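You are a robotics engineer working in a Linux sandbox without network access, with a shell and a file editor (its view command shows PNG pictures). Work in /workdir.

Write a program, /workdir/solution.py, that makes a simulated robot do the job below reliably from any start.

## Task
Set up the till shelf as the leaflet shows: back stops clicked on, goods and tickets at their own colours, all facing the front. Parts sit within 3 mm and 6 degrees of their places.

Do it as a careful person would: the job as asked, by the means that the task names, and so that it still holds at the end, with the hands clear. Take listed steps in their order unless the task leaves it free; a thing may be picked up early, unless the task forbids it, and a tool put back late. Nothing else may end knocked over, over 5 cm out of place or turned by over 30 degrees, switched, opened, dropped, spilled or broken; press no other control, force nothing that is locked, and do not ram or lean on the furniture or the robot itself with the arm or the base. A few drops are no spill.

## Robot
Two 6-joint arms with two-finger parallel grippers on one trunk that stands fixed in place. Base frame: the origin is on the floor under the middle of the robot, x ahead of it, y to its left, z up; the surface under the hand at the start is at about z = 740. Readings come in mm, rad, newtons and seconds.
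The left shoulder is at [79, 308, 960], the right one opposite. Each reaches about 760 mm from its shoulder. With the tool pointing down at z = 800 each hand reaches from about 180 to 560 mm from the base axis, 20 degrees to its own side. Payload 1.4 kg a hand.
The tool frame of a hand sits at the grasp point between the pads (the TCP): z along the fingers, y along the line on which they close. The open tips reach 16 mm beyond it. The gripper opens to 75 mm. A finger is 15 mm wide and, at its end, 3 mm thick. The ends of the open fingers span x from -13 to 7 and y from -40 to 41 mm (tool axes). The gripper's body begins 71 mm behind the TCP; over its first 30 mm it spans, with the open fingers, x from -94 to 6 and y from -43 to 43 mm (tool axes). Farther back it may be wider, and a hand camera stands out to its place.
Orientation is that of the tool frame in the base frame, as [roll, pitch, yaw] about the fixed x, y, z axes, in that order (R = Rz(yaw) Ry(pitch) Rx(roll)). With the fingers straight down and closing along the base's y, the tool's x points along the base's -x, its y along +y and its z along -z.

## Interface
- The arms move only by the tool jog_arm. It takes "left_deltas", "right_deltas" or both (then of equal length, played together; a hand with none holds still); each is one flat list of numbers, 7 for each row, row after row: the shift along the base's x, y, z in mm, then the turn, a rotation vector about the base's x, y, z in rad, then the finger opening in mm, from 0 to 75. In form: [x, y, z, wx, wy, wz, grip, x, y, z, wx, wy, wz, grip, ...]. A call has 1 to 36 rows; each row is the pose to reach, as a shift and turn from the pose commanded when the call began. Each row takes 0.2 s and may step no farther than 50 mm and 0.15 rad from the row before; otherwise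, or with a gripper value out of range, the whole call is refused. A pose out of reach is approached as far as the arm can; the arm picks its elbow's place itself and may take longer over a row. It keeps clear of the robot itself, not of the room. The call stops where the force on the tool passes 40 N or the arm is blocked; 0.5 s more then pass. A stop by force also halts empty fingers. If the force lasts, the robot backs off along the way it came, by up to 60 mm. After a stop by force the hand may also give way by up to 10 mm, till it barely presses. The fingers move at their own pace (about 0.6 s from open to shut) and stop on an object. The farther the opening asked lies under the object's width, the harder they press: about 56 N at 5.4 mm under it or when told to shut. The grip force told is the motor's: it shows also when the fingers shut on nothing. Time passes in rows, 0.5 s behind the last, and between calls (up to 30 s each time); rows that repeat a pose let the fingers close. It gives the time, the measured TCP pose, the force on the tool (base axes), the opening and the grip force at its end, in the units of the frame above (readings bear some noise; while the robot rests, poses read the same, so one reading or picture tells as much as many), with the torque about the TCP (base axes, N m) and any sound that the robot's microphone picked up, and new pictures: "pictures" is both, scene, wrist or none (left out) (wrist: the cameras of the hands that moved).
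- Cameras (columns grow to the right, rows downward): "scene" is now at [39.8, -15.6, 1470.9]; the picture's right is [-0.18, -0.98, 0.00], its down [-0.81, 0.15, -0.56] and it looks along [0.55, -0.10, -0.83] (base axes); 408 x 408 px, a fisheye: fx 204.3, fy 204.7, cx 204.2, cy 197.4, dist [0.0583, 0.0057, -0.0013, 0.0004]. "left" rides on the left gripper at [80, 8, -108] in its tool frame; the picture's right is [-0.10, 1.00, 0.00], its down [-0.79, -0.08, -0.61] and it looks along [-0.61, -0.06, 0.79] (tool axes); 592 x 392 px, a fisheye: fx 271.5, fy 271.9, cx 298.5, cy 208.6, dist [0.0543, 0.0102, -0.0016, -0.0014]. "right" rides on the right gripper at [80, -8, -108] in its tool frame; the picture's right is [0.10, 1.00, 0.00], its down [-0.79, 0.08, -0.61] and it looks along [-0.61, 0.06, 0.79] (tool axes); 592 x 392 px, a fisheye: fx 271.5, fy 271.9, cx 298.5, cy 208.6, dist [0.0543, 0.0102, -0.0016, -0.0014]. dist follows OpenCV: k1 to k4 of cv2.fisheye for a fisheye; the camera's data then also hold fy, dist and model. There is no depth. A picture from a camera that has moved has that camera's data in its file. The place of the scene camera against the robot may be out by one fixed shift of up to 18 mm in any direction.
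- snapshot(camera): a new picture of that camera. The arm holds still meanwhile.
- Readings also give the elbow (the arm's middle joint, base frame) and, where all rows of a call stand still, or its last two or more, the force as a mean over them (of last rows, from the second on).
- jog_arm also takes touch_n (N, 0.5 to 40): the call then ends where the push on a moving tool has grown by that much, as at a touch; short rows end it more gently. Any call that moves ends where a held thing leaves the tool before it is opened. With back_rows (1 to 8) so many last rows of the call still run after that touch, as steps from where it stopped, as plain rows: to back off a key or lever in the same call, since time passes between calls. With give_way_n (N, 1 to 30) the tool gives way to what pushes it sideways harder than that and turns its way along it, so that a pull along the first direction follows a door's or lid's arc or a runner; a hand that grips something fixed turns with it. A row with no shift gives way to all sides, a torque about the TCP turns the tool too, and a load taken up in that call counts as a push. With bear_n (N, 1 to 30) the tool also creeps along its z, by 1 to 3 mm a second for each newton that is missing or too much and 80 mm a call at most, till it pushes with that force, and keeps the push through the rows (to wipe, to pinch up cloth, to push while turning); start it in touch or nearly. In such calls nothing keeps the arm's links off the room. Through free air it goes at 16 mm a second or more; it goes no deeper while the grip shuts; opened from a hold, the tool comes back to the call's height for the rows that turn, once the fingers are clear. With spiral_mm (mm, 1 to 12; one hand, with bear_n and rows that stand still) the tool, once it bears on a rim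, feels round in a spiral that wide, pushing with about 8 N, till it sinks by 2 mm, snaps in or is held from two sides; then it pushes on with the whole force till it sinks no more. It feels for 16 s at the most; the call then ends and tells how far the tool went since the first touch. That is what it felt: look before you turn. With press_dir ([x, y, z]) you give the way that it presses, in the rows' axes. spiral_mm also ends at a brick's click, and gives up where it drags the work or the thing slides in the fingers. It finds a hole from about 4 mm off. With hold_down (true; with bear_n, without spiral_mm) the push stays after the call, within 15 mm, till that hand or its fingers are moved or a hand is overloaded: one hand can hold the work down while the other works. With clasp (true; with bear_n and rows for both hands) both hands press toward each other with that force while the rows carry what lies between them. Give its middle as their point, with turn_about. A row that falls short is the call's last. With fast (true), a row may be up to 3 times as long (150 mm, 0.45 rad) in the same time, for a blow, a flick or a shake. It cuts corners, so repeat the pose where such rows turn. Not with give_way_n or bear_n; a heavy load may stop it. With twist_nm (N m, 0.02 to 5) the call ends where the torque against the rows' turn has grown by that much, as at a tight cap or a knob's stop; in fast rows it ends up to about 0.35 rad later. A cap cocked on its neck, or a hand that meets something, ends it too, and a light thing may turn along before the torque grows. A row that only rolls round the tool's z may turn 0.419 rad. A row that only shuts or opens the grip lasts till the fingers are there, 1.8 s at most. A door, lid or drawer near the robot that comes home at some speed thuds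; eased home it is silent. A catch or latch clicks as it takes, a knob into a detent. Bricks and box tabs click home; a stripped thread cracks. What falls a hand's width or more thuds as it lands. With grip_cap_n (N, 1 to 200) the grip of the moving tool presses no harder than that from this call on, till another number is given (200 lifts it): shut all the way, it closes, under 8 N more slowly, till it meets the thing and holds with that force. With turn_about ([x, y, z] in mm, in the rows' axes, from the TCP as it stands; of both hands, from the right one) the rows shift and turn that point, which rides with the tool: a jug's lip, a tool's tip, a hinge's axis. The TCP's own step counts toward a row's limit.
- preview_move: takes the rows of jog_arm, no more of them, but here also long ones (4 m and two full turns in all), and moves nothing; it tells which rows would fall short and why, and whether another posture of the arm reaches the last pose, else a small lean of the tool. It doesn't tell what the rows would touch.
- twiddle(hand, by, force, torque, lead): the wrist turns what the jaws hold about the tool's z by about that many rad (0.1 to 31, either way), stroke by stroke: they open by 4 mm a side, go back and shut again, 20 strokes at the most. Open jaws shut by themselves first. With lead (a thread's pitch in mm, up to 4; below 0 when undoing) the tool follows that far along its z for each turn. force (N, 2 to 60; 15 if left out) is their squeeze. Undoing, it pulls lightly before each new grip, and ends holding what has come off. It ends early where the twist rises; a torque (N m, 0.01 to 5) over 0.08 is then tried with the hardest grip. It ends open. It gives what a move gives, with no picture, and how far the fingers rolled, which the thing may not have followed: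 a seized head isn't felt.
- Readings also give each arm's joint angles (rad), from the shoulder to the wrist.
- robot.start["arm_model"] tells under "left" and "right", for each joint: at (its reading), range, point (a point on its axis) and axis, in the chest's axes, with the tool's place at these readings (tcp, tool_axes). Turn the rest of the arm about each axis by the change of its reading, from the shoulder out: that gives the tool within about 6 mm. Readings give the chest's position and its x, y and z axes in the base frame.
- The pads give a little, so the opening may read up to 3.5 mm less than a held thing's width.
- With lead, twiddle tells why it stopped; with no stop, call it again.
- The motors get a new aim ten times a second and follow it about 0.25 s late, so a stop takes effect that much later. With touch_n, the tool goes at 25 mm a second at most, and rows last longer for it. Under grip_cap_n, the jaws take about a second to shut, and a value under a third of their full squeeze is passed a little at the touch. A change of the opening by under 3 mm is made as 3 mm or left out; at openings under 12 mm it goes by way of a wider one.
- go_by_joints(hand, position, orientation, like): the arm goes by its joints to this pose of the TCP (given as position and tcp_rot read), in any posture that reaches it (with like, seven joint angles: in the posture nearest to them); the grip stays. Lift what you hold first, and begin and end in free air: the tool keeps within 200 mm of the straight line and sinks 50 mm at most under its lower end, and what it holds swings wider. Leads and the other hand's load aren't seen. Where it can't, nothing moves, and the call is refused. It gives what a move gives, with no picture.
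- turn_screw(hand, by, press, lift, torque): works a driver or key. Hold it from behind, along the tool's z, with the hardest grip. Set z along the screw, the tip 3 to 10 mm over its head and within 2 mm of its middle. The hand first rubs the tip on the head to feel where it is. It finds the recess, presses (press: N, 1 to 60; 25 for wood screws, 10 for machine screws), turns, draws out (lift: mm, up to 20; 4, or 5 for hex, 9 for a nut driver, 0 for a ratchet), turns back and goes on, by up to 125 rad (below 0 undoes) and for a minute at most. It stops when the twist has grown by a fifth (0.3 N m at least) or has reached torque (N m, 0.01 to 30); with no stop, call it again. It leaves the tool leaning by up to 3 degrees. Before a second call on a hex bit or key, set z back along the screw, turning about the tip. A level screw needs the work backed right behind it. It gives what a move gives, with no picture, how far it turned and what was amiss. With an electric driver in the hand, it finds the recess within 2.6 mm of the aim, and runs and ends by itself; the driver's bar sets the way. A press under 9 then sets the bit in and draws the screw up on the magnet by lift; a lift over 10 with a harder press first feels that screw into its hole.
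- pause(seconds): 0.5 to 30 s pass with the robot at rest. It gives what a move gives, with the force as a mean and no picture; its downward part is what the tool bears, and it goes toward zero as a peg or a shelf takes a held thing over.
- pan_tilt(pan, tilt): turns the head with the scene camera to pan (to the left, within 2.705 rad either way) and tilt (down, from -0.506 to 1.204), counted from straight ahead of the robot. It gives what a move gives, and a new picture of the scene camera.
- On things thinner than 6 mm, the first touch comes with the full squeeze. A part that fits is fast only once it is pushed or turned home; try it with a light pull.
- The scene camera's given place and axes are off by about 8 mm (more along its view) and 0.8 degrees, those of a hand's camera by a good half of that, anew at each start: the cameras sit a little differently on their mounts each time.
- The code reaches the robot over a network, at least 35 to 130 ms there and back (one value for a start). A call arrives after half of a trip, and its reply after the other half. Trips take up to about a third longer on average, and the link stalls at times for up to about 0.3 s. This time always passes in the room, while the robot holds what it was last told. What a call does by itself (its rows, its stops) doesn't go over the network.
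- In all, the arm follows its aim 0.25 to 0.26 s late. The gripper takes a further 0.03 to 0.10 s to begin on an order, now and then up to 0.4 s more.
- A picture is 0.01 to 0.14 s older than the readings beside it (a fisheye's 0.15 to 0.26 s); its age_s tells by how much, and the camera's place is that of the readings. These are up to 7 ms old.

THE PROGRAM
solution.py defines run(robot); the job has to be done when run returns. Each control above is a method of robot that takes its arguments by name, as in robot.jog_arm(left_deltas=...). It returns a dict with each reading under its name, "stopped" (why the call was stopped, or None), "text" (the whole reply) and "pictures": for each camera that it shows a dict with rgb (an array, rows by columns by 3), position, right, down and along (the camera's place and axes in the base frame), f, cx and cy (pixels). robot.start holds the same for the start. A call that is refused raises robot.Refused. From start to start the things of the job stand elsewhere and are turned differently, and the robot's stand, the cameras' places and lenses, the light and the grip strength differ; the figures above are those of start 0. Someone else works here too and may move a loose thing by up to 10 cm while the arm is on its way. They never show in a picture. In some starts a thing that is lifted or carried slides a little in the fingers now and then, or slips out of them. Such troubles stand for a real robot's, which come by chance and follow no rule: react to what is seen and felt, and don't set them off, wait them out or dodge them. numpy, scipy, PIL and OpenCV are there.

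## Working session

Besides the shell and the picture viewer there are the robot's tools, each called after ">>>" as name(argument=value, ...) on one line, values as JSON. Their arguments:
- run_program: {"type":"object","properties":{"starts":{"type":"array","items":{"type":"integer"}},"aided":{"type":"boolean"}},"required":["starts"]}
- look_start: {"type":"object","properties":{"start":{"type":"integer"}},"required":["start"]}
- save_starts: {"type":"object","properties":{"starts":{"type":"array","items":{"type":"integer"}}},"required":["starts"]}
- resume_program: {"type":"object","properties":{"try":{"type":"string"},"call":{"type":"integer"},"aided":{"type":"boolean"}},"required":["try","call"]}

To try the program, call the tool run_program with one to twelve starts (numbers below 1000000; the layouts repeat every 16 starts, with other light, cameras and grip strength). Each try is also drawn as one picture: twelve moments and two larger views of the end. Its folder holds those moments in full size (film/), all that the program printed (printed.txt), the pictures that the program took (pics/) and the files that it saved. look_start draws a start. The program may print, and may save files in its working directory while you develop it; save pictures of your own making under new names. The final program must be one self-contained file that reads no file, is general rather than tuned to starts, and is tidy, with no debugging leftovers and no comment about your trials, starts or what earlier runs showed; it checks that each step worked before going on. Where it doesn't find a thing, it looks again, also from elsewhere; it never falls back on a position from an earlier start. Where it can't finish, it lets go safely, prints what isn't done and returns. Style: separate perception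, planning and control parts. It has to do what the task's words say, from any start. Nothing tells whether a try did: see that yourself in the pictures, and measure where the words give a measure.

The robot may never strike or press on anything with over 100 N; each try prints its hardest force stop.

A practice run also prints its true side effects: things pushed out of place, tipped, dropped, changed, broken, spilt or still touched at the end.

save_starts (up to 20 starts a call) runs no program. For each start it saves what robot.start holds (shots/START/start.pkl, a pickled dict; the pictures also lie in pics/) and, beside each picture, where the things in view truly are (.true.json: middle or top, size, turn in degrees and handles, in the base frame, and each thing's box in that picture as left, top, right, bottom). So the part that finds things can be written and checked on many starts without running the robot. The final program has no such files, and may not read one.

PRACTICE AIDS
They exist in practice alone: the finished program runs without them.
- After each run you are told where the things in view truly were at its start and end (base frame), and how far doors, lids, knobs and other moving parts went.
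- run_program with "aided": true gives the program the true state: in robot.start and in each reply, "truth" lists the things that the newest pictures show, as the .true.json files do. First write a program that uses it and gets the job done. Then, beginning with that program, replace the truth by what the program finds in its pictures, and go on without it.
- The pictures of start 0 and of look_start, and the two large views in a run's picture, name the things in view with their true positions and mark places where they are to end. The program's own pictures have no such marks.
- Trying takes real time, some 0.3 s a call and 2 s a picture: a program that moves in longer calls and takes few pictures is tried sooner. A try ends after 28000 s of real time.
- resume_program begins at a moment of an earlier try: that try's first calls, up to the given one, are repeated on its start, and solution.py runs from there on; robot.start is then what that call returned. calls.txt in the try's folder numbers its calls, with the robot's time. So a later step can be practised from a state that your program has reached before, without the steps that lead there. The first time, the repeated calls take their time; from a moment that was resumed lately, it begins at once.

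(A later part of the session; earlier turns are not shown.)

```bash
cd /workdir; cat src/c_vision3.py src/d_kinematics.py src/e_planning.py
```

```text
class Part(Thing):
    def __init__(self, kind, place, spread):
        super().__init__(kind.name, kind.model, place, spread)
        self.kind = kind


@functools.lru_cache(maxsize=None)
def hand_mask(opening):
    shapes = finger_shapes(opening, 1.2) + [block((-94, 12), (-75, 75), (-110, -50))]
    return Model([Solid(shape, MASKED, traced=False) for shape in shapes])


class Bench:
    """What is known of the shelf and the parts. All places count from the shelf as it was first seen."""

    def __init__(self, picture, place):
        self.shelf = Thing('shelf', SHELF, place, np.array([30, 30, 0.05, 1e-4, 1e-4, 0.2]))
        view = View(picture, picture.reported, np.diag([1, 1, 8, 0.6 * DEG, 0.6 * DEG, 0.3 * DEG]) ** 2, [self.shelf])
        view.refine((4, 3, 2, 2, 1.5, 1.5))
        self.shelf.spread, place = None, self.shelf.place
        self.scene_error = inverse(picture.reported) @ view.camera
        self.parts = [Part(DIVIDER_KIND, place @ pose((0, y, RACK_Z)), SPREAD_SLOTTED) for y in DIVIDER_RACK_Y]
        slots = [place @ pose((x, TICKET_RACK_Y, RACK_Z)) for x in TICKET_RACK_X]
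        face = grid([-1.5], np.linspace(-20, 20, 9), [32, 36, 40])
        seen = [picture.project(apply(inverse(view.camera) @ slot, face)) for slot in slots]
        colours = max(itertools.permutations(TICKET_KINDS),
                      key=lambda order: sum(picture.chance_at(*pair).sum() for pair in zip(seen, order)))
        self.parts += [Part(TICKET_KINDS[colour], slot, SPREAD_SLOTTED) for colour, slot in zip(colours, slots)]
        self.things = [self.shelf, Thing('racks', RACKS, place)] + self.parts

    def add(self, part):
        self.parts.append(part)
        self.things.append(part)

    def forget(self, part):
        self.parts.remove(part)
        self.things.remove(part)

    def missing(self, goals):
        kinds = [goal.kind for goal in goals]
        for part in self.parts:
            kinds.remove(part.kind)
        return kinds

    def scene_view(self, picture):
        doubt = np.diag([1, 1, 1, 0.3 * DEG, 0.3 * DEG, 0.3 * DEG]) ** 2
        view = View(picture, picture.reported @ self.scene_error, doubt, [self.shelf])
        view.refine((3, 2, 1.5, 1.5))
        view.things = list(self.things)
        return view

    def search(self, view, kinds):
        """Looks over the desk for parts of these kinds, and adds those that it finds."""
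        found = []
        for kind in sorted(kinds, key=lambda kind: -kind.model.high[:, 2].max()):
            part = Part(kind, pose(), SPREAD_GUESSED)
            view.things.append(part)
            if view.find_standing(part, np.array([-30, 0, 30]) * DEG) > 0.2:
                found.append(part)
            else:
                view.things.remove(part)
        for part in found:
            if view.try_standing(part, part.place[:2, 3], 8, np.arange(-45, 46, 15) * DEG) > 0.27:
                self.add(part)

    def look(self, arm, picture, focus=None):
        """Fits a hand camera's picture, and updates the arm's model, its grip and the places of the parts."""
        camera, doubt, _ = arm.model.camera(arm.joints)
        riders = [Thing('hand', hand_mask(round(arm.opening)), arm.tool())] + [arm.load] * bool(arm.load)
        sights = {thing: apply(inverse(camera) @ thing.place, thing.model.centre) for thing in self.things}
        things = [thing for thing, sight in sights.items() if thing is not arm.load and norm(sight) < 620
                  and sight[2] + thing.model.radius > 0.4 * norm(sight)]
        view = View(picture, camera, doubt, things, riders)
        if not arm.model.calibrated:
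            view.steer(66)
            view.refine((12, 10, 8, 6))
        for part in sorted(set(things) & set(self.parts), key=lambda part: norm(sights[part])):
            if part.spread is SPREAD_GUESSED and norm(sights[part]) < 420:
                view.place_roughly(part, 14, np.arange(-48, 49, 12) * DEG)
            elif part is focus and part.spread is SPREAD_STANDING:
                view.place_roughly(part, 10, yaw_of(part.place) + np.array([-10, 0, 10]) * DEG)
        view.refine((8, 6, 4, 3, 2, 1.5))
        log('look', arm, view, camera, focus)  # dev
        if any(view.shows(thing) for thing in things):
            arm.model.learn(arm.joints, view)
            arm.model.calibrated |= view.shows(self.shelf)
        if arm.load:
            arm.grip = arm.model.mount @ inverse(view.camera) @ arm.load.place
        for part in self.parts:
            if part.spread is SPREAD_GUESSED and view.shows(part) and norm(sights[part]) < 420:
                part.spread = SPREAD_STANDING
        return view
# ======================================================================================
# Planning: the arms' kinematics
# ======================================================================================

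SIGN = {'left': 1, 'right': -1}
UPPER_ARM, FOREARM, FOREARM_RISE, WRIST_LINK = 264.0, 245.0, 60.0, 74.0
TOOL_ON_WRIST = np.array([44.0, 0.0, 166.3])
TOOL_AXES = np.array([[0.0, 0.0, 1.0], [0.0, 1.0, 0.0], [-1.0, 0.0, 0.0]])
JOINT_LOW = np.array([-2.0, -1.43, 0.5, -1.43, -1.43, -1.95])
JOINT_HIGH = np.array([2.0, 1.95, 2.95, 1.43, 1.43, 1.95])
LONGEST_SPAN = 505.0


def tool_axes(yaw=0.0, tilt=0.0):
    """Fingers down and closing along y, then tilted forward, then turned about the vertical."""
    return turn((0, 0, yaw)) @ turn((0, np.pi / 2 - tilt, 0)) @ TOOL_AXES


def shoulder(side):
    return np.array([60.0, 300.0 * SIGN[side], 960.0])


def linkage(side, joints):
    """The tool's pose, and a point and the axis of each joint."""
    base = turn((0, 0, joints[0]))
    upper, fore, link = (base @ turn((0, angle - np.pi / 2, 0)) for angle in np.cumsum(joints[1:4]))
    hand = link @ turn((0, 0, joints[4])) @ turn((joints[5], 0, 0)) @ TOOL_AXES
    points = np.cumsum([shoulder(side), 20 * base[:, 0], UPPER_ARM * upper[:, 0],
                        fore @ (FOREARM, 0, FOREARM_RISE), WRIST_LINK * link[:, 0], np.zeros(3)], 0)
    axes = np.array([base[:, 2], base[:, 1], base[:, 1], base[:, 1], link[:, 2], hand[:, 2]])
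    return pose(points[5] + hand @ TOOL_ON_WRIST, hand), points, axes


def tool_at(side, joints):
    return linkage(side, joints)[0]


def jacobian(side, joints, point=None):
    """The twist at a point (the tool's if none) for each rad of each joint."""
    tool, points, axes = linkage(side, joints)
    return np.c_[np.cross(axes, (tool[:3, 3] if point is None else point) - points), axes].T


def joints_for(side, tool, longest=LONGEST_SPAN):
    """The joint angles for a pose of the tool, or the nearest ones, and the reach to spare in mm."""
    wrist = tool[:3, 3] - tool[:3, :3] @ TOOL_ON_WRIST - shoulder(side)
    yaw = np.arctan2(wrist[1], wrist[0])
    x_axis, _, z_axis = tool[:3, :3].T @ turn((0, 0, yaw))
    pitch = np.arctan2(-z_axis[2], z_axis[0])
    out = np.hypot(wrist[0], wrist[1]) - 20 - WRIST_LINK * np.cos(pitch)
    up = wrist[2] + WRIST_LINK * np.sin(pitch)
    forearm, span = np.hypot(FOREARM, FOREARM_RISE), np.clip(np.hypot(out, up), 1.0, longest)
    at_elbow, at_shoulder = np.arccos(np.clip(
        [(UPPER_ARM ** 2 + forearm ** 2 - span ** 2) / (2 * UPPER_ARM * forearm),
         (UPPER_ARM ** 2 + span ** 2 - forearm ** 2) / (2 * UPPER_ARM * span)], -1, 1))
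    lift = np.pi / 2 - np.arctan2(up, out) - at_shoulder
    elbow = np.pi - at_elbow + np.arctan2(FOREARM_RISE, FOREARM)
    under = -np.array([np.sin(pitch), 0, np.cos(pitch)])
    roll = np.arctan2(np.cross(under, x_axis) @ z_axis, under @ x_axis)
    joints = np.array([yaw, lift, elbow, pitch - lift - elbow + np.pi / 2, np.arcsin(np.clip(z_axis[1], -1, 1)), roll])
    return joints, min(longest - np.hypot(out, up), 200 * np.minimum(joints - JOINT_LOW, JOINT_HIGH - joints).min())


class ArmModel:
    """Where an arm truly is. A Kalman filter learns the errors of its six joints and of its base from pictures."""

    def __init__(self, side, mount):
        self.side, self.mount = side, mount
        self.errors = np.zeros(9)
        self.doubt = np.diag([0.015, 0.015, 0.015, 0.025, 0.025, 0.025, 15.0, 15.0, 6.0]) ** 2
        self.calibrated = False

    def tool(self, joints):
        return shifted(tool_at(self.side, joints + self.errors[:6]), self.errors[6:])

    def reach(self, tool):
        """The joint readings that bring the tool to a pose, or near to it, and the reach to spare."""
        joints, spare = joints_for(self.side, shifted(tool, -self.errors[6:]))
        return np.clip(joints, JOINT_LOW, JOINT_HIGH) - self.errors[:6], spare

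    def exactly(self, tool):
        """The same for a pose that may lie a little beyond the planned reach."""
        return joints_for(self.side, shifted(tool, -self.errors[6:]), LONGEST_SPAN + 6)[0] - self.errors[:6]

    def rates(self, joints, point):
        return jacobian(self.side, joints + self.errors[:6], point - self.errors[6:])

    def camera(self, joints):
        """The hand camera's pose, its doubt, and its rates by the errors."""
        camera = self.tool(joints) @ self.mount
        rates = np.c_[self.rates(joints, camera[:3, 3]), np.eye(6, 3)]
        return camera, rates @ self.doubt @ rates.T + np.diag([0.1] * 3 + [3e-4] * 3) ** 2, rates

    def wander(self, change):
        """The errors drift as the posture changes."""
        self.doubt[np.diag_indices(6)] += 0.009 ** 2 * (np.abs(change) + 0.3 * np.abs(change).max()) + 0.001 ** 2

    def learn(self, joints, view):
        _, doubt, rates = self.camera(joints)
        gain = self.doubt @ rates.T @ np.linalg.inv(doubt)
        for _ in range(3):
            self.errors += gain @ difference(view.camera, self.tool(joints) @ self.mount)
        self.doubt -= gain @ (doubt - view.doubt_left) @ gain.T
# ======================================================================================
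# Planning: grasps and routes
# ======================================================================================

STAND = Model([Solid(block((-150, 178), (-480, 480), (DESK_Z, 905)), DARK)])
HAND_BALLS = np.vstack([np.c_[grid([-78, -44, -10], [-31, 0, 31], [-87]), np.full(9, 19)],
                        [(-44, 0, -125, 38), (-44, 0, -166, 44), (15, 0, -120, 16), (45, 0, -120, 18),
                         (80, 0, -108, 26), (92, 0, -124, 26)]])
STANDOFF, LIFT, TRAVEL_MARGIN = 62.0, 30.0, 18.0
PARKED = {side: joints_for(side, pose((110, 510 * sign, 1030), tool_axes(76 * DEG * sign)))[0]
          for side, sign in SIGN.items()}


@functools.lru_cache(maxsize=None)
def hand_balls(opening):
    """The hand as balls (x, y, z, radius) in the tool's frame."""
    return np.vstack([skin(Model([Solid(shape, DARK) for shape in finger_shapes(opening)])), HAND_BALLS])


def loaded_balls(kind, grip):
    return np.vstack([hand_balls(kind.width), np.c_[apply(grip, kind.skin[:, :3]), kind.skin[:, 3]]])


class Room:
    """The desk, the robot's stand and the things on the desk, as obstacles."""

    def __init__(self, things, arm):
        self.obstacles = [(thing.model, inverse(thing.place)) for thing in things]
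        self.obstacles.append((STAND, pose(-arm.errors[6:])))

    def clearance(self, tools, balls):
        """For each pose of the tool, the least gap around the balls, up to 30 mm."""
        tools = np.array(tools)
        centres = balls[:, :3] @ tools[:, :3, :3].transpose(0, 2, 1) + tools[:, None, :3, 3]
        radii = np.broadcast_to(balls[:, 3], centres.shape[:2])
        gaps = np.minimum(centres[..., 2] - DESK_Z - radii, 30)
        corners = block(*np.c_[centres.min((0, 1)) - 75, centres.max((0, 1)) + 75])
        for model, to_model in self.obstacles:
            low, high, around = model.low.min(0), model.high.max(0), apply(to_model, corners)
            if np.all(around.min(0) < high) and np.all(around.max(0) > low):
                local = apply(to_model, centres)
                boxed = np.linalg.norm(np.maximum(np.maximum(low - local, local - high), 0), axis=2) - radii
                near = boxed <= np.maximum(gaps.min(1, keepdims=True), 0)
                if near.any():
                    gaps[near] = np.minimum(gaps[near], model.distance(local[near]) - radii[near])
        return gaps.min(1)


def tightness(gap):
    return np.inf if gap < 0.3 else max(10 - gap, 0) ** 2 / 4


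def way_out(arm, room, tool, opening):
    """The cost and the end of the best straight way on which the open hand leaves a pose, or comes to it."""
    best = np.inf, None
    for preference, share in enumerate((0.65, 1.0, 0.2)):
        back = unit((1 - share) * UP - share * tool[:3, 2])
        tools = [shifted(tool, back * length) for length in np.linspace(0, STANDOFF, 6)]
        if arm.reach(tools[-1])[1] >= 0:
            gaps = room.clearance(tools, hand_balls(opening))
            cost = tightness(gaps.min()) + tightness(gaps[2:].min()) + preference
            if cost < best[0]:
                best = cost, tools[-1]
            if cost < preference + 1:
                break
    return best


class Transfer:
    """One way to bring a part to a goal: the arm, the tool's pose on the part, and where it comes from."""

    def __init__(self, arm, part, goal, grasp, standoff, cost):
        self.arm, self.part, self.goal, self.grasp, self.standoff, self.cost = arm, part, goal, grasp, standoff, cost


def plan_direct(arm, things, part, goal):
    """The best transfer by this arm with one grasp, or None."""
    kind, best = part.kind, None
    others = [thing for thing in things if thing is not part]
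    before, after = Room(things, arm), Room(others + [Thing(kind.name, kind.model, goal.place)], arm)
    options = []
    for yaw, tilt in itertools.product(kind.yaws, kind.tilts):
        grasp = pose(kind.hold, tool_axes(yaw, tilt)) @ pose(-kind.pad)
        ends = [part.place @ grasp, shifted(part.place @ grasp, LIFT * UP), goal.place @ grasp,
                goal.at(goal.hover) @ grasp]
        spare = min(arm.reach(tool)[1] for tool in ends)
        if spare >= 0 and not (goal.clicks and tilt > 46 * DEG):
            cost = (abs(tilt - 22 * DEG) / (5 * DEG) + (max(tilt - 38 * DEG, 0) / (5 * DEG)) ** 2
                    + abs(yaw) / (10 * DEG) + max(25 - spare, 0) ** 2 / 100)
            options.append((cost, grasp))
    for cost, grasp in sorted(options, key=lambda option: option[0]):
        if best and cost >= best.cost:
            break
        taking, standoff = way_out(arm, before, part.place @ grasp, kind.opening)
        if taking < np.inf:
            cost += taking + way_out(arm, after, goal.place @ grasp, kind.release)[0]
            if cost < (best.cost if best else np.inf):
                best = Transfer(arm, part, goal, grasp, standoff, cost)
    return best


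def resting_spots(things, part):
    """Free spots on the near part of the desk, the nearest to the part first."""
    spots = grid(np.arange(330, 500, 40.0), np.arange(-400, 561, 40.0), [DESK_Z + 10])
    for thing in things:
        if thing is not part:
            spots = spots[thing.model.distance(apply(inverse(thing.place), spots)) > part.model.radius + 20]
    return spots[np.argsort(np.linalg.norm(spots - part.place[:3, 3], axis=1)), :2]


def cheapest(transfers):
    return min(filter(None, transfers), key=lambda transfer: transfer.cost, default=None)


def plan_transfer(arms, things, part, goal, favourite=None):
    """A transfer to the goal, or to a spot on the desk from which the goal can be reached, or None."""
    def best_of(things, part, goal):
        transfers = list(filter(None, (plan_direct(arm, things, part, goal) for arm in arms)))
        for transfer in transfers:
            transfer.cost += 6 * (favourite is not None and transfer.arm is not favourite)
        return cheapest(transfers)

    direct = best_of(things, part, goal)
    if direct:
        return direct
    relays, others = [], [thing for thing in things if thing is not part]
    spots = resting_spots(things, part)
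    for spot in spots[np.argsort(np.linalg.norm(spots - (part.place[:2, 3] + goal.place[:2, 3]) / 2, axis=1))]:
        rest = resting_goal(part.kind, *spot, yaw_of(goal.place))
        rested = Part(part.kind, rest.place, None)
        second = best_of(others + [rested], rested, goal)
        first = second and best_of(things, part, rest)
        if first:
            first.cost += second.cost + 40
            relays.append(first)
            if len(relays) == 6:
                break
    return cheapest(relays)


def sampled(arm, vias, spacing=14.0):
    """Poses of the tool along straight lines in joint space, and the way gone up to each."""
    tools = [arm.tool(vias[0])]
    for start, end in zip(vias, vias[1:]):
        count = int(max(distance_between(arm.tool(end), tools[-1]), 250 * np.abs(end - start).max()) / spacing) + 1
        tools += [arm.tool(joints) for joints in np.linspace(start, end, count + 1)[1:]]
    return tools, np.r_[0, np.cumsum(np.linalg.norm(np.diff(np.array(tools)[:, :3, 3], axis=0), axis=1))]


def plan_route(arm, room, start, end, balls):
    """The vias in joint space of a short route that keeps clear of all things, or None."""
    first, last = arm.tool(start), arm.tool(end)
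    first_gap, last_gap = room.clearance([first, last], balls)

    def shortfall(vias):
        tools, gone = sampled(arm, [start] + vias + [end])
        needed = np.minimum(first_gap - 1 + 0.25 * np.maximum(gone - 25, 0),
                            last_gap - 1 + 0.25 * np.maximum(gone[-1] - gone - 25, 0))
        return max((np.minimum(needed, TRAVEL_MARGIN) - room.clearance(tools, balls)).max(), 0)

    def raised(tool, rise, back=0.0):
        inward = unit((shoulder(arm.side) - tool[:3, 3]) * [1, 1, 0])
        return [arm.reach(shifted(tool, rise * UP + back * inward))[0]] if rise or back else []

    def length(vias):
        return np.linalg.norm(np.diff([arm.tool(joints)[:3, 3] for joints in [start] + vias + [end]], axis=0),
                              axis=1).sum() + 25 * len(vias)

    lowest = min((tool[2, :3] @ balls[:, :3].T + tool[2, 3] - balls[:, 3]).min() for tool in (first, last))
    routes = [[]]
    for height in min(first[2, 3], last[2, 3]) - lowest + DESK_Z + np.array([70, 110, 150, 185, 230]):
        rises = [max(height - tool[2, 3], 0) for tool in (first, last)]
        for out, into in itertools.product((0, 1, 2), repeat=2):
            routes.append(raised(first, rises[0] * (out > 0), 70 * (out == 2))
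                          + raised(last, rises[1] * (into > 0), 70 * (into == 2)))
    best, best_shortfall = None, np.inf
    for vias in sorted({np.array(vias).tobytes(): vias for vias in routes}.values(), key=length):
        lacking = shortfall(vias)
        if lacking < best_shortfall:
            best, best_shortfall = vias, lacking
        if lacking == 0:
            return vias + [end]
    chance = np.random.default_rng(0)
    best = list(np.linspace(start, end, 5)[1:-1]) if len(best) < 2 else best
    for _ in range(150):
        vias = [np.clip(via + chance.normal(0, chance.choice([0, 0.05, 0.15]), 6), JOINT_LOW + [0, 0, 0.15, 0, 0, 0],
                        JOINT_HIGH) for via in best]
        lacking = shortfall(vias)
        if lacking < best_shortfall:
            best, best_shortfall = vias, lacking
        if best_shortfall < 1:
            break
    return best + [end] if best_shortfall < 6 else None


def vantage(arm, point, height=225.0, swing=0.0):
    """Joint readings from which the hand camera looks down on a point."""
    away = point - shoulder(arm.side)
    yaw = np.arctan2(away[1], away[0]) + swing
    position = np.r_[point[:2] - 120 * np.array([np.cos(yaw), np.sin(yaw)]), DESK_Z + height]
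    return arm.reach(pose(position, tool_axes(yaw, 15 * DEG)))[0]
```

```bash
cd /workdir; cat src/f_control.py src/g_job.py
```

```text
# ======================================================================================
# Control: soft joints with friction
# ======================================================================================

STIFFNESS = np.array([80.0, 80.0, 80.0, 10.0, 10.0, 10.0]) * 1000
# By how much a joint's aim leads it: to bear the arm, at rest, and on top of that while it slides.
SAG = np.array([0.0, -3.8, -3.0, -1.2, 0.0, 0.0]) / 1000
REST_LEAD = SAG + np.array([2.0, 0.0, 0.0, 0.0, 4.0, 4.0]) / 1000
FRICTION = np.array([7.0, 1.6, 9.8, 12.3, 14.0, 13.0]) / 1000
FRICTION_BY_LEVER = np.array([0.0, 0.051, 0.022, 0.045, 0.0, 0.0]) / 1000
# A pulse of two rows moves a joint once its lead is so many times the friction.
PULSE_THRESHOLD = np.array([1.7, 1.41, 1.28, 1.14, 1.17, 1.12])
PULSE_GAIN = np.array([0.6, 1.1, 1.05, 0.78, 0.62, 0.61])
PULSE_SCATTER = np.array([2.2, 4.5, 5.0, 3.0, 1.6, 1.7]) / 1000
KICK, LIGHT_TOUCH = 0.018, 1.0
JOINTS = np.arange(6)
JOINT_SETS = [list(chosen) for size in range(1, 7) for chosen in itertools.combinations(JOINTS, size)]
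# Paces in mm for each row.
TRAVEL_PACE, NEAR_PACE, CREEP_PACE, PACE_CHANGE = 42.0, 16.0, 3.0, 11.0


class Setback(Exception):
    """A step did not work."""


def rows_along(arm, joints, paces):
    """Joint angles for each row along a line through these, speeding up and slowing down gently."""
    tools = [arm.tool(angles) for angles in joints]
    lengths = np.maximum([distance_between(a, b) for a, b in zip(tools, tools[1:])],
                         np.maximum(200 * np.abs(np.diff(joints, axis=0)).max(1), 1e-3))
    marks = np.r_[0, np.cumsum(lengths)]
    gone = np.linspace(0, marks[-1], int(marks[-1] / 2) + 3)
    limit = np.array(paces, float)[np.clip(np.searchsorted(marks, gone) - 1, 0, len(paces) - 1)]
    headings = unit(np.diff(np.array(tools)[:, :3, 3], axis=0))
    straightness = np.r_[-1, np.sum(headings[1:] * headings[:-1], 1), -1]
    for mark, share in zip(marks, (0.5 + straightness / 2) ** 2):
        corner = np.argmin(np.abs(gone - mark))
        limit[corner] = min(limit[corner], CREEP_PACE + share * TRAVEL_PACE)
    limit = np.sqrt((limit ** 2 + 2 * PACE_CHANGE * np.abs(gone[:, None] - gone)).min(1))
    times = np.r_[0, np.cumsum(2 * np.diff(gone) / (limit[1:] + limit[:-1]))]
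    gone = np.interp(np.linspace(0, times[-1], int(np.ceil(times[-1])) + 1), times, gone)
    return np.array([np.interp(gone, marks, column) for column in np.transpose(joints)]).T


class Arm:
    """Moves one arm by aims for its joints that make up for their friction and for the load."""

    def __init__(self, robot, side):
        self.robot, self.side = robot, side
        picture = Picture(robot.start['pictures'][side])
        self.model = ArmModel(side, measure_mount(picture, side, robot.start[side + '_opening']))
        self.sliding_trim, self.pulse_trim = np.zeros((2, 6)), np.zeros((2, 6))
        self.joints = self.command = self.load = self.grip = None
        self.asked_opening, self.weight, self.parked = 75.0, 0.0, False
        self._read(robot.start)

    def _read(self, reply):
        sign = SIGN[self.side]
        self.read_tool = pose(reply[self.side + '_position'],
                              Rotation.from_euler('xyz', reply[self.side + '_tcp_rot']).as_matrix())
        angles = np.delete(reply[self.side + '_joint angles'], 2) - [0, 0, 0, 0, np.pi / 2, 0]
        joints = (angles * [-sign, 1, 1, 1, sign, -sign] + joints_for(self.side, self.read_tool, np.inf)[0]) / 2
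        if self.joints is not None:
            self.model.wander(joints - self.joints)
        self.joints, self.opening, self.text = joints, reply[self.side + '_opening'], reply['text']
        if self.load:
            self.load.place = self.tool() @ self.grip

    def tool(self):
        return self.model.tool(self.joints)

    def balls(self):
        return loaded_balls(self.load.kind, self.grip) if self.load else hand_balls(round(self.asked_opening))

    def picture(self):
        return Picture(self.robot.snapshot(camera=self.side)['pictures'][self.side])

    def jump(self, joints):
        """Lets the robot take the arm to a posture through free air."""
        tool, sign = tool_at(self.side, joints), SIGN[self.side]
        like = np.insert(joints * [-sign, 1, 1, 1, sign, -sign] + [0, 0, 0, 0, np.pi / 2, 0], 2, 0)
        self._read(self.robot.go_by_joints(hand=self.side, position=tool[:3, 3].tolist(), like=like.tolist(),
                                           orientation=Rotation.from_matrix(tool[:3, :3]).as_euler('xyz').tolist()))
        self.command = tool

    def _send(self, aims, **options):
        self.parked = False
        for first in range(0, len(aims), 36):
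            tools = [tool_at(self.side, aim) for aim in aims[first:first + 36]]
            rows = [[*difference(tool, self.command), self.asked_opening] for tool in tools]
            steps = np.diff(np.vstack([np.zeros(7), rows]), axis=0)
            if np.linalg.norm(steps[:, :3], axis=1).max() > 49 or np.linalg.norm(steps[:, 3:6], axis=1).max() > 0.147:
                options['fast'] = True
            reply = self.robot.jog_arm(**{self.side + '_deltas': np.ravel(rows).tolist()}, **options)
            self._read(reply)
            self.command = self.read_tool if reply['stopped'] or 'now the measured' in self.text else tools[-1]
            log('send', self, aims, reply)  # dev
            if reply['stopped']:
                raise Setback(f'the {self.side} arm was stopped: {reply["stopped"]}')

    def _bearing(self, joints, upward):
        """The lead that gives an upward force at the held part."""
        if not upward:
            return np.zeros(6)
        point = apply(self.model.tool(joints) @ self.grip, self.load.model.centre)
        return upward * self.model.rates(joints, point)[2] / STIFFNESS

    def _friction(self, joints):
        """The lead that each joint's friction takes up. It grows with the hand's lever about the joint."""
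        tool, points, axes = linkage(self.side, joints)
        return FRICTION + FRICTION_BY_LEVER * np.abs(np.cross(axes, (tool[:3, 3] + points[5]) / 2 - points)[:, 2])

    def _sliding(self, joints, heading):
        """The aim that keeps the joints sliding, each in its heading of -1, 0 or 1, through this posture."""
        lead = SAG + heading * self._friction(joints) + self.sliding_trim[(heading > 0).astype(int), JOINTS]
        return joints + np.where(heading == 0, REST_LEAD, lead) + self._bearing(joints, self.weight)

    def _rest(self, joints):
        return self._sliding(joints, np.zeros(6))

    def follow(self, vias, paces):
        """Goes along straight lines in joint space through the vias."""
        joints = rows_along(self.model, [self.joints] + list(vias), paces)
        aims, heading, held = [], np.zeros(6, int), joints[0]
        for index in range(1, len(joints)):
            ahead = joints[min(index + 1, len(joints) - 1)] - held
            moving = np.abs(ahead) > 0.003
            heading = np.where(moving, np.sign(ahead), heading).astype(int)
            held = np.where(moving, joints[index], held)
            aims.append(self._sliding(joints[index], heading))
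        self._send(aims + [aims[-1], self._rest(joints[-1])])
        log('follow', self, joints, heading)  # dev
        slid = np.abs(joints[-1] - joints[max(len(joints) - 5, 0)]) > 0.015
        return np.where(slid, heading, 0), joints[-1] - self.joints

    def travel(self, vias):
        """Goes through free air, and learns from how far the joints fell short."""
        heading, short = self.follow(vias, [TRAVEL_PACE] * len(vias))
        self.sliding_trim[(heading > 0).astype(int), JOINTS] += 0.15 * np.clip(short, -0.015, 0.015) * (heading != 0)

    def slide(self, tools, pace=NEAR_PACE):
        """Moves the tool along straight lines through these poses."""
        vias, start = [], self.tool()
        for end in tools:
            shares = np.linspace(0, 1, int(distance_between(end, start) / 12) + 2)[1:]
            vias += [self.model.exactly(nudged(start, share * difference(end, start))) for share in shares]
            start = end
        self.follow(vias, [pace] * len(vias))

    def pulse(self, change, learn=True):
        """Moves joints by small angles with a short push, which their friction makes stick."""
        before, way = self.joints, (change > 0).astype(int)
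        lead = SAG + np.sign(change) * PULSE_THRESHOLD * self._friction(before) + self.pulse_trim[way, JOINTS]
        lead = np.where(change == 0, REST_LEAD, lead + change / PULSE_GAIN)
        aim = before + lead + self._bearing(before, self.weight)
        self._send([aim, aim, self._rest(before + change)], fast=True)
        log('pulse', self, change, self.joints - before, lead)  # dev
        if learn:
            short = np.clip((before + change - self.joints) / PULSE_GAIN, -0.01, 0.01)
            self.pulse_trim[way, JOINTS] += 0.3 * short * (change != 0)

    def miss(self, target, point, weights):
        """The weighted twist that is left to bring the tool to the target, at a point that rides with it."""
        twist = difference(target @ pose(point), self.tool() @ pose(point))
        return weights @ twist

    def settle(self, target, point, weights, tries=6, learn=True):
        """Pulses the joints that help most till the weighted miss is under one. Tells whether anything moved."""
        for attempt in range(tries):
            miss = self.miss(target, point, weights)
            log('settle', self, miss)  # dev
            if np.abs(miss).max() < 1:
                return attempt > 0
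            rates = weights @ self.model.rates(self.joints, apply(self.tool(), point))
            sway, options = np.sum(rates ** 2, 0), []
            for chosen in JOINT_SETS:
                columns, change = rates[:, chosen], np.zeros(6)
                change[chosen] = np.linalg.solve(columns.T @ columns + np.diag(0.04 * sway[chosen]), columns.T @ miss)
                scatter = sway[chosen] @ (PULSE_SCATTER[chosen] ** 2 + 0.04 * change[chosen] ** 2)
                options.append((np.sum((miss - rates @ change) ** 2) + 0.5 * scatter, change))
            self.pulse(min(options, key=lambda option: option[0])[1], learn)
        return True

    def plunge_way(self, point):
        """The shift of a point for each mm that the shoulder alone lowers it."""
        rates = self.model.rates(self.joints, point)[:3, 1]
        return rates / -rates[2]

    def plunge(self, point, depth):
        """Lowers a point by the shoulder alone, so that it goes a known way."""
        shoulder_only = np.eye(6)[1] * np.sign(depth)
        end = self.joints + shoulder_only * abs(depth / self.model.rates(self.joints, point)[2, 1])
        aim = self._sliding(end, shoulder_only)
        before = self.joints  # dev
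        self._send([aim + KICK * shoulder_only, aim, aim], fast=True)
        log('pulse', self, end - before, self.joints - before, aim - before)  # dev

    def press(self, force):
        """Pushes the held part straight down on what it rests on, then eases off to a light touch."""
        self.weight = 0.0
        pushes = list(np.linspace(0, force, int(force / 5) + 2)[1:])
        leads = [self._bearing(self.joints, -push) for push in pushes + [force] + pushes[-2::-2] + [LIGHT_TOUCH]]
        friction = self._friction(self.joints)
        aims = [self.joints + SAG + lead + np.clip(lead, -friction, friction) for lead in leads]
        self._send(aims[:-1] + [self.joints + SAG + leads[-1]])
        return 'click' in self.text

    def relax(self):
        self._send([self._rest(self.joints)])

    def set_opening(self, opening, **options):
        """Moves the fingers while the arm stays where it is."""
        self.asked_opening = float(opening)
        rows = [0, 0, 0, 0, 0, 0, self.asked_opening]
        reply = self.robot.jog_arm(**{self.side + '_deltas': rows}, **options)
        self._read(reply)
        log('grip', self, reply)  # dev

    def take(self, part):
        """Closes the fingers on a part, and tells whether they hold it."""
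        self.set_opening(0)
        if not part.kind.width - 4.5 < self.opening < part.kind.width + 2 or self.opening < 0.4:
            return False
        hold = inverse(self.tool()) @ part.place @ pose(part.kind.hold)
        hold[1, 3] = 0
        across = hold[:3, 1] if len(part.kind.yaws) == 1 else unit(np.cross(hold[:3, 2], np.cross([0, 1, 0], hold[:3, 2])))
        hold[:3, :3] = turn(np.cross(across, [0, 1, 0])) @ hold[:3, :3]
        self.load, self.grip, self.weight = part, hold @ pose(-part.kind.hold), part.kind.weight
        self.held_opening = self.opening
        return True

    def holds(self):
        return self.load is not None and self.opening > max(self.held_opening - 2, 0.4)

    def let_go(self, opening):
        self.weight = 0.0
        self.load = None
        self.set_opening(opening)
# ======================================================================================
# The job
# ======================================================================================

GATE_HOVER, GATE_DEPTH = 5.0, 4.5
HEAD_POSES = ((0.2, 0.95), (0.55, 0.95), (-0.25, 0.95))


def weighting(axes, leeway, way=None):
    """Weighs a twist by the leeway in a part's axes. With a way down, the miss counts where that way ends."""
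    weights = np.kron(np.eye(2), axes[:3, :3].T)
    if way is not None:
        weights[:2, 2] += weights[:2, :3] @ (way + UP)
    return weights / np.reshape(leeway, (6, 1))


def offset_from(goal, part):
    """How far a part is off its goal, in the goal's axes."""
    return difference(inverse(goal.place) @ part.place, pose())


class Job:
    def __init__(self, robot):
        self.robot = robot
        self.arms = {side: Arm(robot, side) for side in SIGN}
        self.bench, self.goals = None, []

    # ---- getting about

    def room(self, arm):
        return Room([thing for thing in self.bench.things if thing is not arm.load], arm.model)

    def go(self, arm, joints):
        for other in self.arms.values():
            if other is not arm:
                self.park(other)
        self.route(arm, joints)

    def route(self, arm, joints):
        vias = plan_route(arm.model, self.room(arm), arm.joints, joints, arm.balls())
        log('route', arm, vias)  # dev
        if vias is None:
            raise Setback('there is no clear route')
        arm.travel(vias)

    def park(self, arm):
        if not arm.parked:
            self.route(arm, PARKED[arm.side])
            arm.parked = True

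    # ---- looking

    def look(self, arm, focus=None):
        return self.bench.look(arm, arm.picture(), focus)

    def scene_picture(self, pan, tilt):
        self.robot.pan_tilt(pan=pan, tilt=tilt)
        self.robot.pause(seconds=0.5)
        return Picture(self.robot.snapshot(camera='scene')['pictures']['scene'])

    def survey(self):
        for arm in self.arms.values():
            arm.jump(PARKED[arm.side])
            arm.parked = True
        for head in HEAD_POSES:
            picture = self.scene_picture(*head)
            if self.bench is None:
                place, score = find_shelf(picture)
                if score < 0.45:
                    continue
                self.bench = Bench(picture, place)
                self.goals = leaflet(self.bench.shelf.place)
            self.bench.search(self.bench.scene_view(picture), self.bench.missing(self.goals))
            if not self.bench.missing(self.goals):
                break
        log('survey', self)  # dev

    def calibrate(self, arm):
        for swing in (0.0, 0.2, -0.2):
            self.go(arm, vantage(arm.model, self.bench.shelf.place[:3, 3], swing=swing))
            self.look(arm)
            if arm.model.calibrated:
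                return
        raise Setback(f'the {arm.side} camera does not find the shelf')

    # ---- taking a part

    def plan(self, goal, favourite):
        placed = [other.part for other in self.goals]
        models = [arm.model for arm in self.arms.values()]
        transfer = cheapest(plan_transfer(models, self.bench.things, part, goal, favourite)
                            for part in self.bench.parts if part.kind is goal.kind and part not in placed)
        if transfer is None:
            raise Setback(f'no {goal.kind.name} can be brought there')
        log('plan', transfer)  # dev
        return transfer

    def approach(self, goal):
        """Brings a hand close to a part for the goal, with the part in sight."""
        seen = None
        for _ in range(6):
            busy = [arm.model for arm in self.arms.values() if not arm.parked]
            transfer = self.plan(goal, busy[0] if busy else None)
            arm = self.arms[transfer.arm.side]
            if not arm.model.calibrated:
                self.calibrate(arm)
                continue
            if seen is transfer.part and distance_between(arm.tool(), transfer.standoff) < 70:
                return arm, transfer
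            arm.asked_opening = goal.kind.opening
            self.go(arm, arm.model.reach(transfer.standoff)[0])
            seen = transfer.part if self.look(arm, transfer.part).shows(transfer.part) else None
            if seen is None:
                raise Setback(f'the {goal.kind.name} is not where it was')
        raise Setback(f'the {goal.kind.name} cannot be approached')

    def pick(self, arm, transfer):
        part, tool = transfer.part, transfer.part.place @ transfer.grasp
        arm.slide([transfer.standoff] * (distance_between(arm.tool(), transfer.standoff) > 15) + [tool])
        arm.settle(tool, (0, 0, 0), weighting(part.place, (2, 2, 2, 2 * DEG, 5 * DEG, 2 * DEG)), 4)
        log('pregrasp', self, arm, part)  # dev
        if not arm.take(part):
            arm.let_go(part.kind.opening)
            arm.slide([transfer.standoff])
            raise Setback(f'the fingers missed the {part.name}')
        part.spread = SPREAD_FRESH
        arm.slide([shifted(arm.tool(), LIFT * UP)])

    # ---- setting a part down

    def line_up(self, arm, goal, gate):
        """Brings the held part to where a plunge takes it through the gate."""
        passage = goal.at(gate.offset)
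        way = arm.plunge_way(passage[:3, 3])
        weights = weighting(passage, np.insert(gate.leeway, 2, 3.0), way)
        for attempt in range(4):
            tool = shifted(passage, -GATE_HOVER * way) @ inverse(arm.grip)
            if distance_between(arm.tool(), tool) > 14 and attempt == 0:
                arm.slide([tool])
            if not arm.settle(tool, arm.grip[:3, 3], weights) and attempt > 0:
                return
            self.look(arm)

    def pass_gate(self, arm, goal, gate):
        part, height = arm.load, gate.offset[2]
        for _ in range(5):
            self.line_up(arm, goal, gate)
            arm.plunge(part.place[:3, 3], offset_from(goal, part)[2] - height + GATE_DEPTH)
            log('offset', 'plunged', goal, part)  # dev
            self.look(arm)
            log('offset', 'seen', goal, part)  # dev
            if offset_from(goal, part)[2] < (height - 1.5 if height else 1.2):
                return
        raise Setback(f'the {part.name} does not go in')

    def seat(self, arm, goal):
        part = arm.load
        if offset_from(goal, part)[2] > 1.5:
            arm.slide([goal.at((0, 0, -0.5)) @ inverse(arm.grip)], 6)
            log('offset', 'lowered', goal, part)  # dev
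        if goal.clicks:
            for force in (10, 16, 22, 28):
                clicked = arm.press(force)
                log('offset', f'pressed {force}', goal, part)  # dev
                if clicked:
                    break
        else:
            arm.press(goal.push)
        self.look(arm)
        log('offset', 'seated', goal, part)  # dev

    def put(self, arm, goal):
        part = arm.load
        self.go(arm, arm.model.reach(goal.at(goal.hover) @ inverse(arm.grip))[0])
        self.look(arm)
        for gate in goal.gates:
            self.pass_gate(arm, goal, gate)
        self.seat(arm, goal)
        arm.let_go(part.kind.release)
        part.spread = SPREAD_FRESH
        _, away = way_out(arm.model, self.room(arm), arm.tool(), part.kind.release)
        if away is None:
            away = shifted(arm.tool(), STANDOFF * unit(UP - arm.tool()[:3, 2]))
        arm.slide([away])
        self.look(arm)
        log('offset', 'left', goal, part)  # dev
        part.spread = SPREAD_STANDING if goal not in self.goals else SPREAD_SLOTTED
        goal.part = part

    def fill(self, goal):
        while goal.part is None:
            arm, transfer = self.approach(goal)
            self.pick(arm, transfer)
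            self.put(arm, transfer.goal)

    def do(self):
        self.survey()
        for goal in self.goals:
            if skipped(goal): continue  # dev
            self.fill(goal)
        for arm in self.arms.values():
            self.park(arm)


def run(robot):
    Job(robot).do()
```

```bash
cd /workdir; cat devtail.py build.py dev.py lg.py ov.py; ls; ls tmp | head -100
```

```text
import os, pickle, time, traceback
ONLY = None
_T0 = time.time(); _LOG = []; _NOW = [0.0]; _N = [0]
np.set_printoptions(precision=1, suppress=True, linewidth=200, floatmode='fixed')
def skipped(goal):
    return ONLY is not None and not any(w in goal.name for w in ONLY)
def _w(*a):
    with open('log.txt', 'a') as f: print('%4d %6.1f' % (_N[0], _NOW[0]), *a, file=f)
def _tw(t): return '%s %s' % (np.array(t[:3]), np.array(t[3:]) / DEG)
def _overlay(view, name):
    sc = 2; pic = view.picture; im = cv2.resize(pic.rgb, None, fx=sc, fy=sc, interpolation=cv2.INTER_CUBIC)
    for t in view.traced():
        o = view.outline(t, 4); px, _ = o.seen(pic, inverse(view.camera) @ t.place)
        for q, cr in zip(px, o.before == o.behind):
            cv2.circle(im, tuple(np.rint(((q + .5) * sc - .5) * 16).astype(int)), 10, (0, 255, 255) if cr else (255, 0, 0) if view.lacks(t) else (255, 255, 0), -1, cv2.LINE_AA, 4)
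    cv2.imwrite(name, im[::-1, ::-1, ::-1])
def log(what, *a):
    if what == 'send':
        arm, aims, r = a; _LOG.append(('send', _N[0], arm.side, np.array(aims), arm.joints, r['stopped'], r[arm.side + '_contact_force'], arm.weight))
        if r['stopped'] or 'measured one' in r['text'] or 'ound' in r['text'] or 'click' in r['text']: _w('!!', r['stopped'], [l for l in r['text'].split('\n') if not l.startswith(('left_', 'right_', 'time', 'chest', 'head'))])
    elif what == 'follow':
        arm, joints, heading = a; _LOG.append(('follow', _N[0], arm.side, joints, heading, arm.joints, arm.weight, arm.sliding_trim.copy()))
        _w('follow', arm.side[0], len(joints) - 1, 'rows, short', np.rint((joints[-1] - arm.joints) * 1000).astype(int), heading, 'mm', arm.model.tool(joints[-1])[:3, 3] - arm.tool()[:3, 3], 'open %.1f' % arm.opening)
    elif what == 'pulse':
        arm, want, got, lead = a; _LOG.append(('pulse', _N[0], arm.side, want, got, lead, arm.joints, arm.weight))
        _w('   pulse', np.rint(want * 1000).astype(int), '->', np.rint(got * 1000).astype(int))
    elif what == 'settle': _w('  miss', a[1])
    elif what == 'grip': _w('grip', a[0].asked_opening, '->', a[0].opening, 'N', a[1][a[0].side + '_gripper_force'], a[1]['stopped'])
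    elif what == 'look':
        arm, view, cam, focus = a; tool0 = cam @ inverse(arm.model.mount); tool1 = view.camera @ inverse(arm.model.mount)
        s = ' '.join('%s:%.2f/%d' % (''.join(w[0] for w in t.name.split()) + ('*' if t is focus or t is arm.load else ''), view.support[t], view.count[t]) for t in view.count if view.count[t] > 10)
        _w('LOOK', arm.side[0], 'tool', _tw(difference(tool1, tool0)), ('grip ' + _tw(difference(arm.load.place, tool1 @ arm.grip))) if arm.load else '', s)
        _LOG.append(('look', _N[0], arm.side, arm.joints, arm.opening, arm.model.mount, cam, view.doubt, view.camera, view.doubt_left, arm.grip if arm.load else None, [(t.name, t.place, t.spread, t in view.riders) for t in view.things], arm.weight))
    elif what == 'route': _w('route', a[0].side, None if a[1] is None else [np.rint(a[0].model.tool(v)[:3, 3]).astype(int).tolist() for v in a[1]])
    elif what == 'plan':
        t = a[0]; z = t.grasp[:3, 2]; _w('PLAN', t.part.name, np.rint(t.part.place[:3, 3]), 'yaw %.0f' % (yaw_of(t.part.place) / DEG), '->', t.goal.name, np.rint(t.goal.place[:2, 3]), t.arm.side, 'tilt %.0f yaw %.0f cost %.1f' % (np.arccos(-z[2]) / DEG, np.arctan2(z[1], z[0]) / DEG, t.cost))
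    elif what == 'survey': _w('survey', a[0].bench.shelf.place[:2, 3], '%.1f' % (yaw_of(a[0].bench.shelf.place) / DEG), [(p.name, *np.rint(p.place[:2, 3]).astype(int).tolist()) for p in a[0].bench.parts])
    elif what == 'offset': _w('OFF', a[0], a[1].name, _tw(offset_from(a[1], a[2])))
    elif what == 'pregrasp': pass
    else: _w(what, *a)
class _Counted:
    def __init__(self, robot): self._r = robot; self.start = robot.start; self.Refused = robot.Refused
    def __getattr__(self, name):
        f = getattr(self._r, name)
        def call(**kw):
            _N[0] += 1; r = f(**kw)
            if 'time_s' in r: _NOW[0] = r['time_s']
            return r
        return call
_run = run
def run(robot):
    try: _run(_Counted(robot))
    except Exception: _w(traceback.format_exc()); print(traceback.format_exc()[-600:])
    pickle.dump(_LOG, open('log.pkl', 'wb')); print('wall %.0f s, sim %.0f s, calls %d' % (time.time() - _T0, _NOW[0], _N[0]))
"""build.py [final] [NAME=value ...]: writes solution.py (dev build unless 'final')."""
import glob,sys,re
def source(final=False,settings=()):
    s='\n\n\n'.join(open(f).read().strip('\n') for f in sorted(glob.glob('/workdir/src/*.py')))+'\n'
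    if final: return ''.join(l for l in s.splitlines(True) if not l.rstrip().endswith('# dev'))
    return s+'\n\n'+open('/workdir/devtail.py').read()+''.join(x+'\n' for x in settings)
if __name__=='__main__':
    a=sys.argv[1:]
    open('/workdir/solution.py','w').write(source('final' in a,[x for x in a if x!='final']))
import os; os.environ.setdefault('OMP_NUM_THREADS','1'); os.environ.setdefault('OPENBLAS_NUM_THREADS','1')
import sys,pickle,json,time,glob; sys.path.insert(0,'/workdir')
import build,util
exec(compile(build.source(),'SRC','exec'))
np.set_printoptions(precision=1,suppress=True,linewidth=170,floatmode="fixed")
def draw(view,sc=2,box=None,flip=True,things=None):
    pic=view.picture; im=cv2.resize(pic.rgb,None,fx=sc,fy=sc,interpolation=cv2.INTER_CUBIC)
    for t in things or view.traced():
        o=view.outline(t,1.5 if sc>2 else 2.5); px,_=o.seen(pic,inverse(view.camera)@t.place)
        for q,cr in zip(px,o.before==o.behind):
            cv2.circle(im,tuple(np.rint(((q+.5)*sc-.5)*16).astype(int)),8,(0,255,255) if cr else (255,0,0) if view.lacks(t) else (255,255,0),-1,cv2.LINE_AA,4)
    if box: im=im[box[1]*sc:box[3]*sc,box[0]*sc:box[2]*sc]
    return im[::-1,::-1].copy() if flip else im
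KINDS={k.name:k for k in [DIVIDER_KIND,STOP_KIND,*GOODS_KINDS.values(),*TICKET_KINDS.values()]}
def looks(run):
    L=[e for e in pickle.load(open(run+'/log.pkl','rb')) if e[0]=='look']
    F=sorted((f for f in glob.glob(run+'/pics/*.png') if 'scene' not in f and '/000_' not in f),key=lambda f:int(f.split('/')[-1].split('_')[0]))
    return {e[1]:e+(f,) for e,f in zip(L,F)}
def view_of(run,e):
    _,n,side,q,op,mount,cam0,doubt,cam,left,grip,things,w,f=e
    pic=Picture(util.load(f)); T=[];R=[]
    for name,place,spread,rider in things:
        t=Part(KINDS[name],place,spread) if name in KINDS else Thing(name,{'shelf':SHELF,'racks':RACKS,'hand':hand_mask(round(op))}[name],place,spread)
        (R if rider else T).append(t)
    return View(pic,cam,doubt,T,R)
"""lg.py run lo hi [full]: compact log"""
import sys,re
run,lo,hi=sys.argv[1],int(sys.argv[2]),int(sys.argv[3]); mode=sys.argv[4] if len(sys.argv)>4 else ''
import glob
run=glob.glob('/workdir/runs/'+run.replace('/','_start')) [0]
for l in open(run+'/log.txt'):
    m=re.match(r'\s*(\d+)\s+([\d.]+) (.*)',l.rstrip())
    if not m or not lo<=int(m[1])<=hi: continue
    t=re.sub(r' +',' ',m[3]).replace('[ ','[').replace('-0.0','0').replace('0.0 ','0 ').replace('0.0]','0]') if 0 else re.sub(r'(?<![\d.])-?0\.0\b','0',re.sub(r' +',' ',m[3]).replace('[ ','['))
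    if 'b' in mode and t.startswith((' miss',' pulse','route','follow','OFF plunged')): continue
    if 'b' in mode and t.startswith('LOOK') and 'l' not in mode: continue
    if t.startswith('LOOK') and 'a' not in mode: t=' '.join(w for w in t.split(' ') if ':' not in w or '*' in w or w.startswith('s:') or float(w.split(':')[1].split('/')[0])<.4 and int(w.split('/')[1])>21)
    print(m[1],t[:260])
"""ov.py run scale n n n [x0 y0 x1 y1 as box=..] -> tmp/a.png"""
from dev import *
run=sys.argv[1]; sc=float(sys.argv[2]); L=looks(run); ims=[]; box=None; cols=None; raw=False
for a in sys.argv[3:]:
    if a.startswith('box='): box=list(map(int,a[4:].split(','))); continue
    if a.startswith('cols='): cols=int(a[5:]); continue
    if a=='raw': raw=not raw; continue
    v=view_of(run,L[int(a)]); k=max(2,int(np.ceil(sc)))
    im=draw(v,k) if not raw else cv2.resize(v.picture.rgb,None,fx=k,fy=k,interpolation=cv2.INTER_CUBIC)[::-1,::-1].copy()
    if box: im=im[box[1]*k:box[3]*k,box[0]*k:box[2]*k]
    im=cv2.resize(im,None,fx=sc/k,fy=sc/k,interpolation=cv2.INTER_AREA); cv2.putText(im,a,(4,16),0,.6,(255,255,0),2); ims.append(im)
util.save(ims,'tmp/a.png',cols or min(len(ims),max(1,1800//ims[0].shape[1])))
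build.py
bundle.py
dev.py
devtail.py
exp1.py
exp2.py
exp3.py
exp4.py
exp5.py
exp6.py
exp7.py
exp8.py
exp9.py
explore_head.py
kin.py
kin0.py
lg.py
models0.py
mont.py
ov.py
parts0.py
pics
runs
shots
show_truth.py
solution.py
src
start0
tmp
util.py
a.png
b.png
c.py
cams.pkl
colours.py
e1.pkl
fing.pkl
layouts.pkl
o1.txt
o2.txt
pulses.pkl
sends.py
shelf.pkl
shelf2.pkl
t1.py
t10.py
t11.py
t12.py
t13.py
t14.py
t15.py
t16.py
t17.py
t18.py
t19.py
t2.py
t20.py
t21.py
t22.py
t23.py
t24.py
t25.py
t26.py
t3.py
t4.py
t5.py
t6.py
t7.py
t8.py
t9.py
wc.pkl
world.pkl
```

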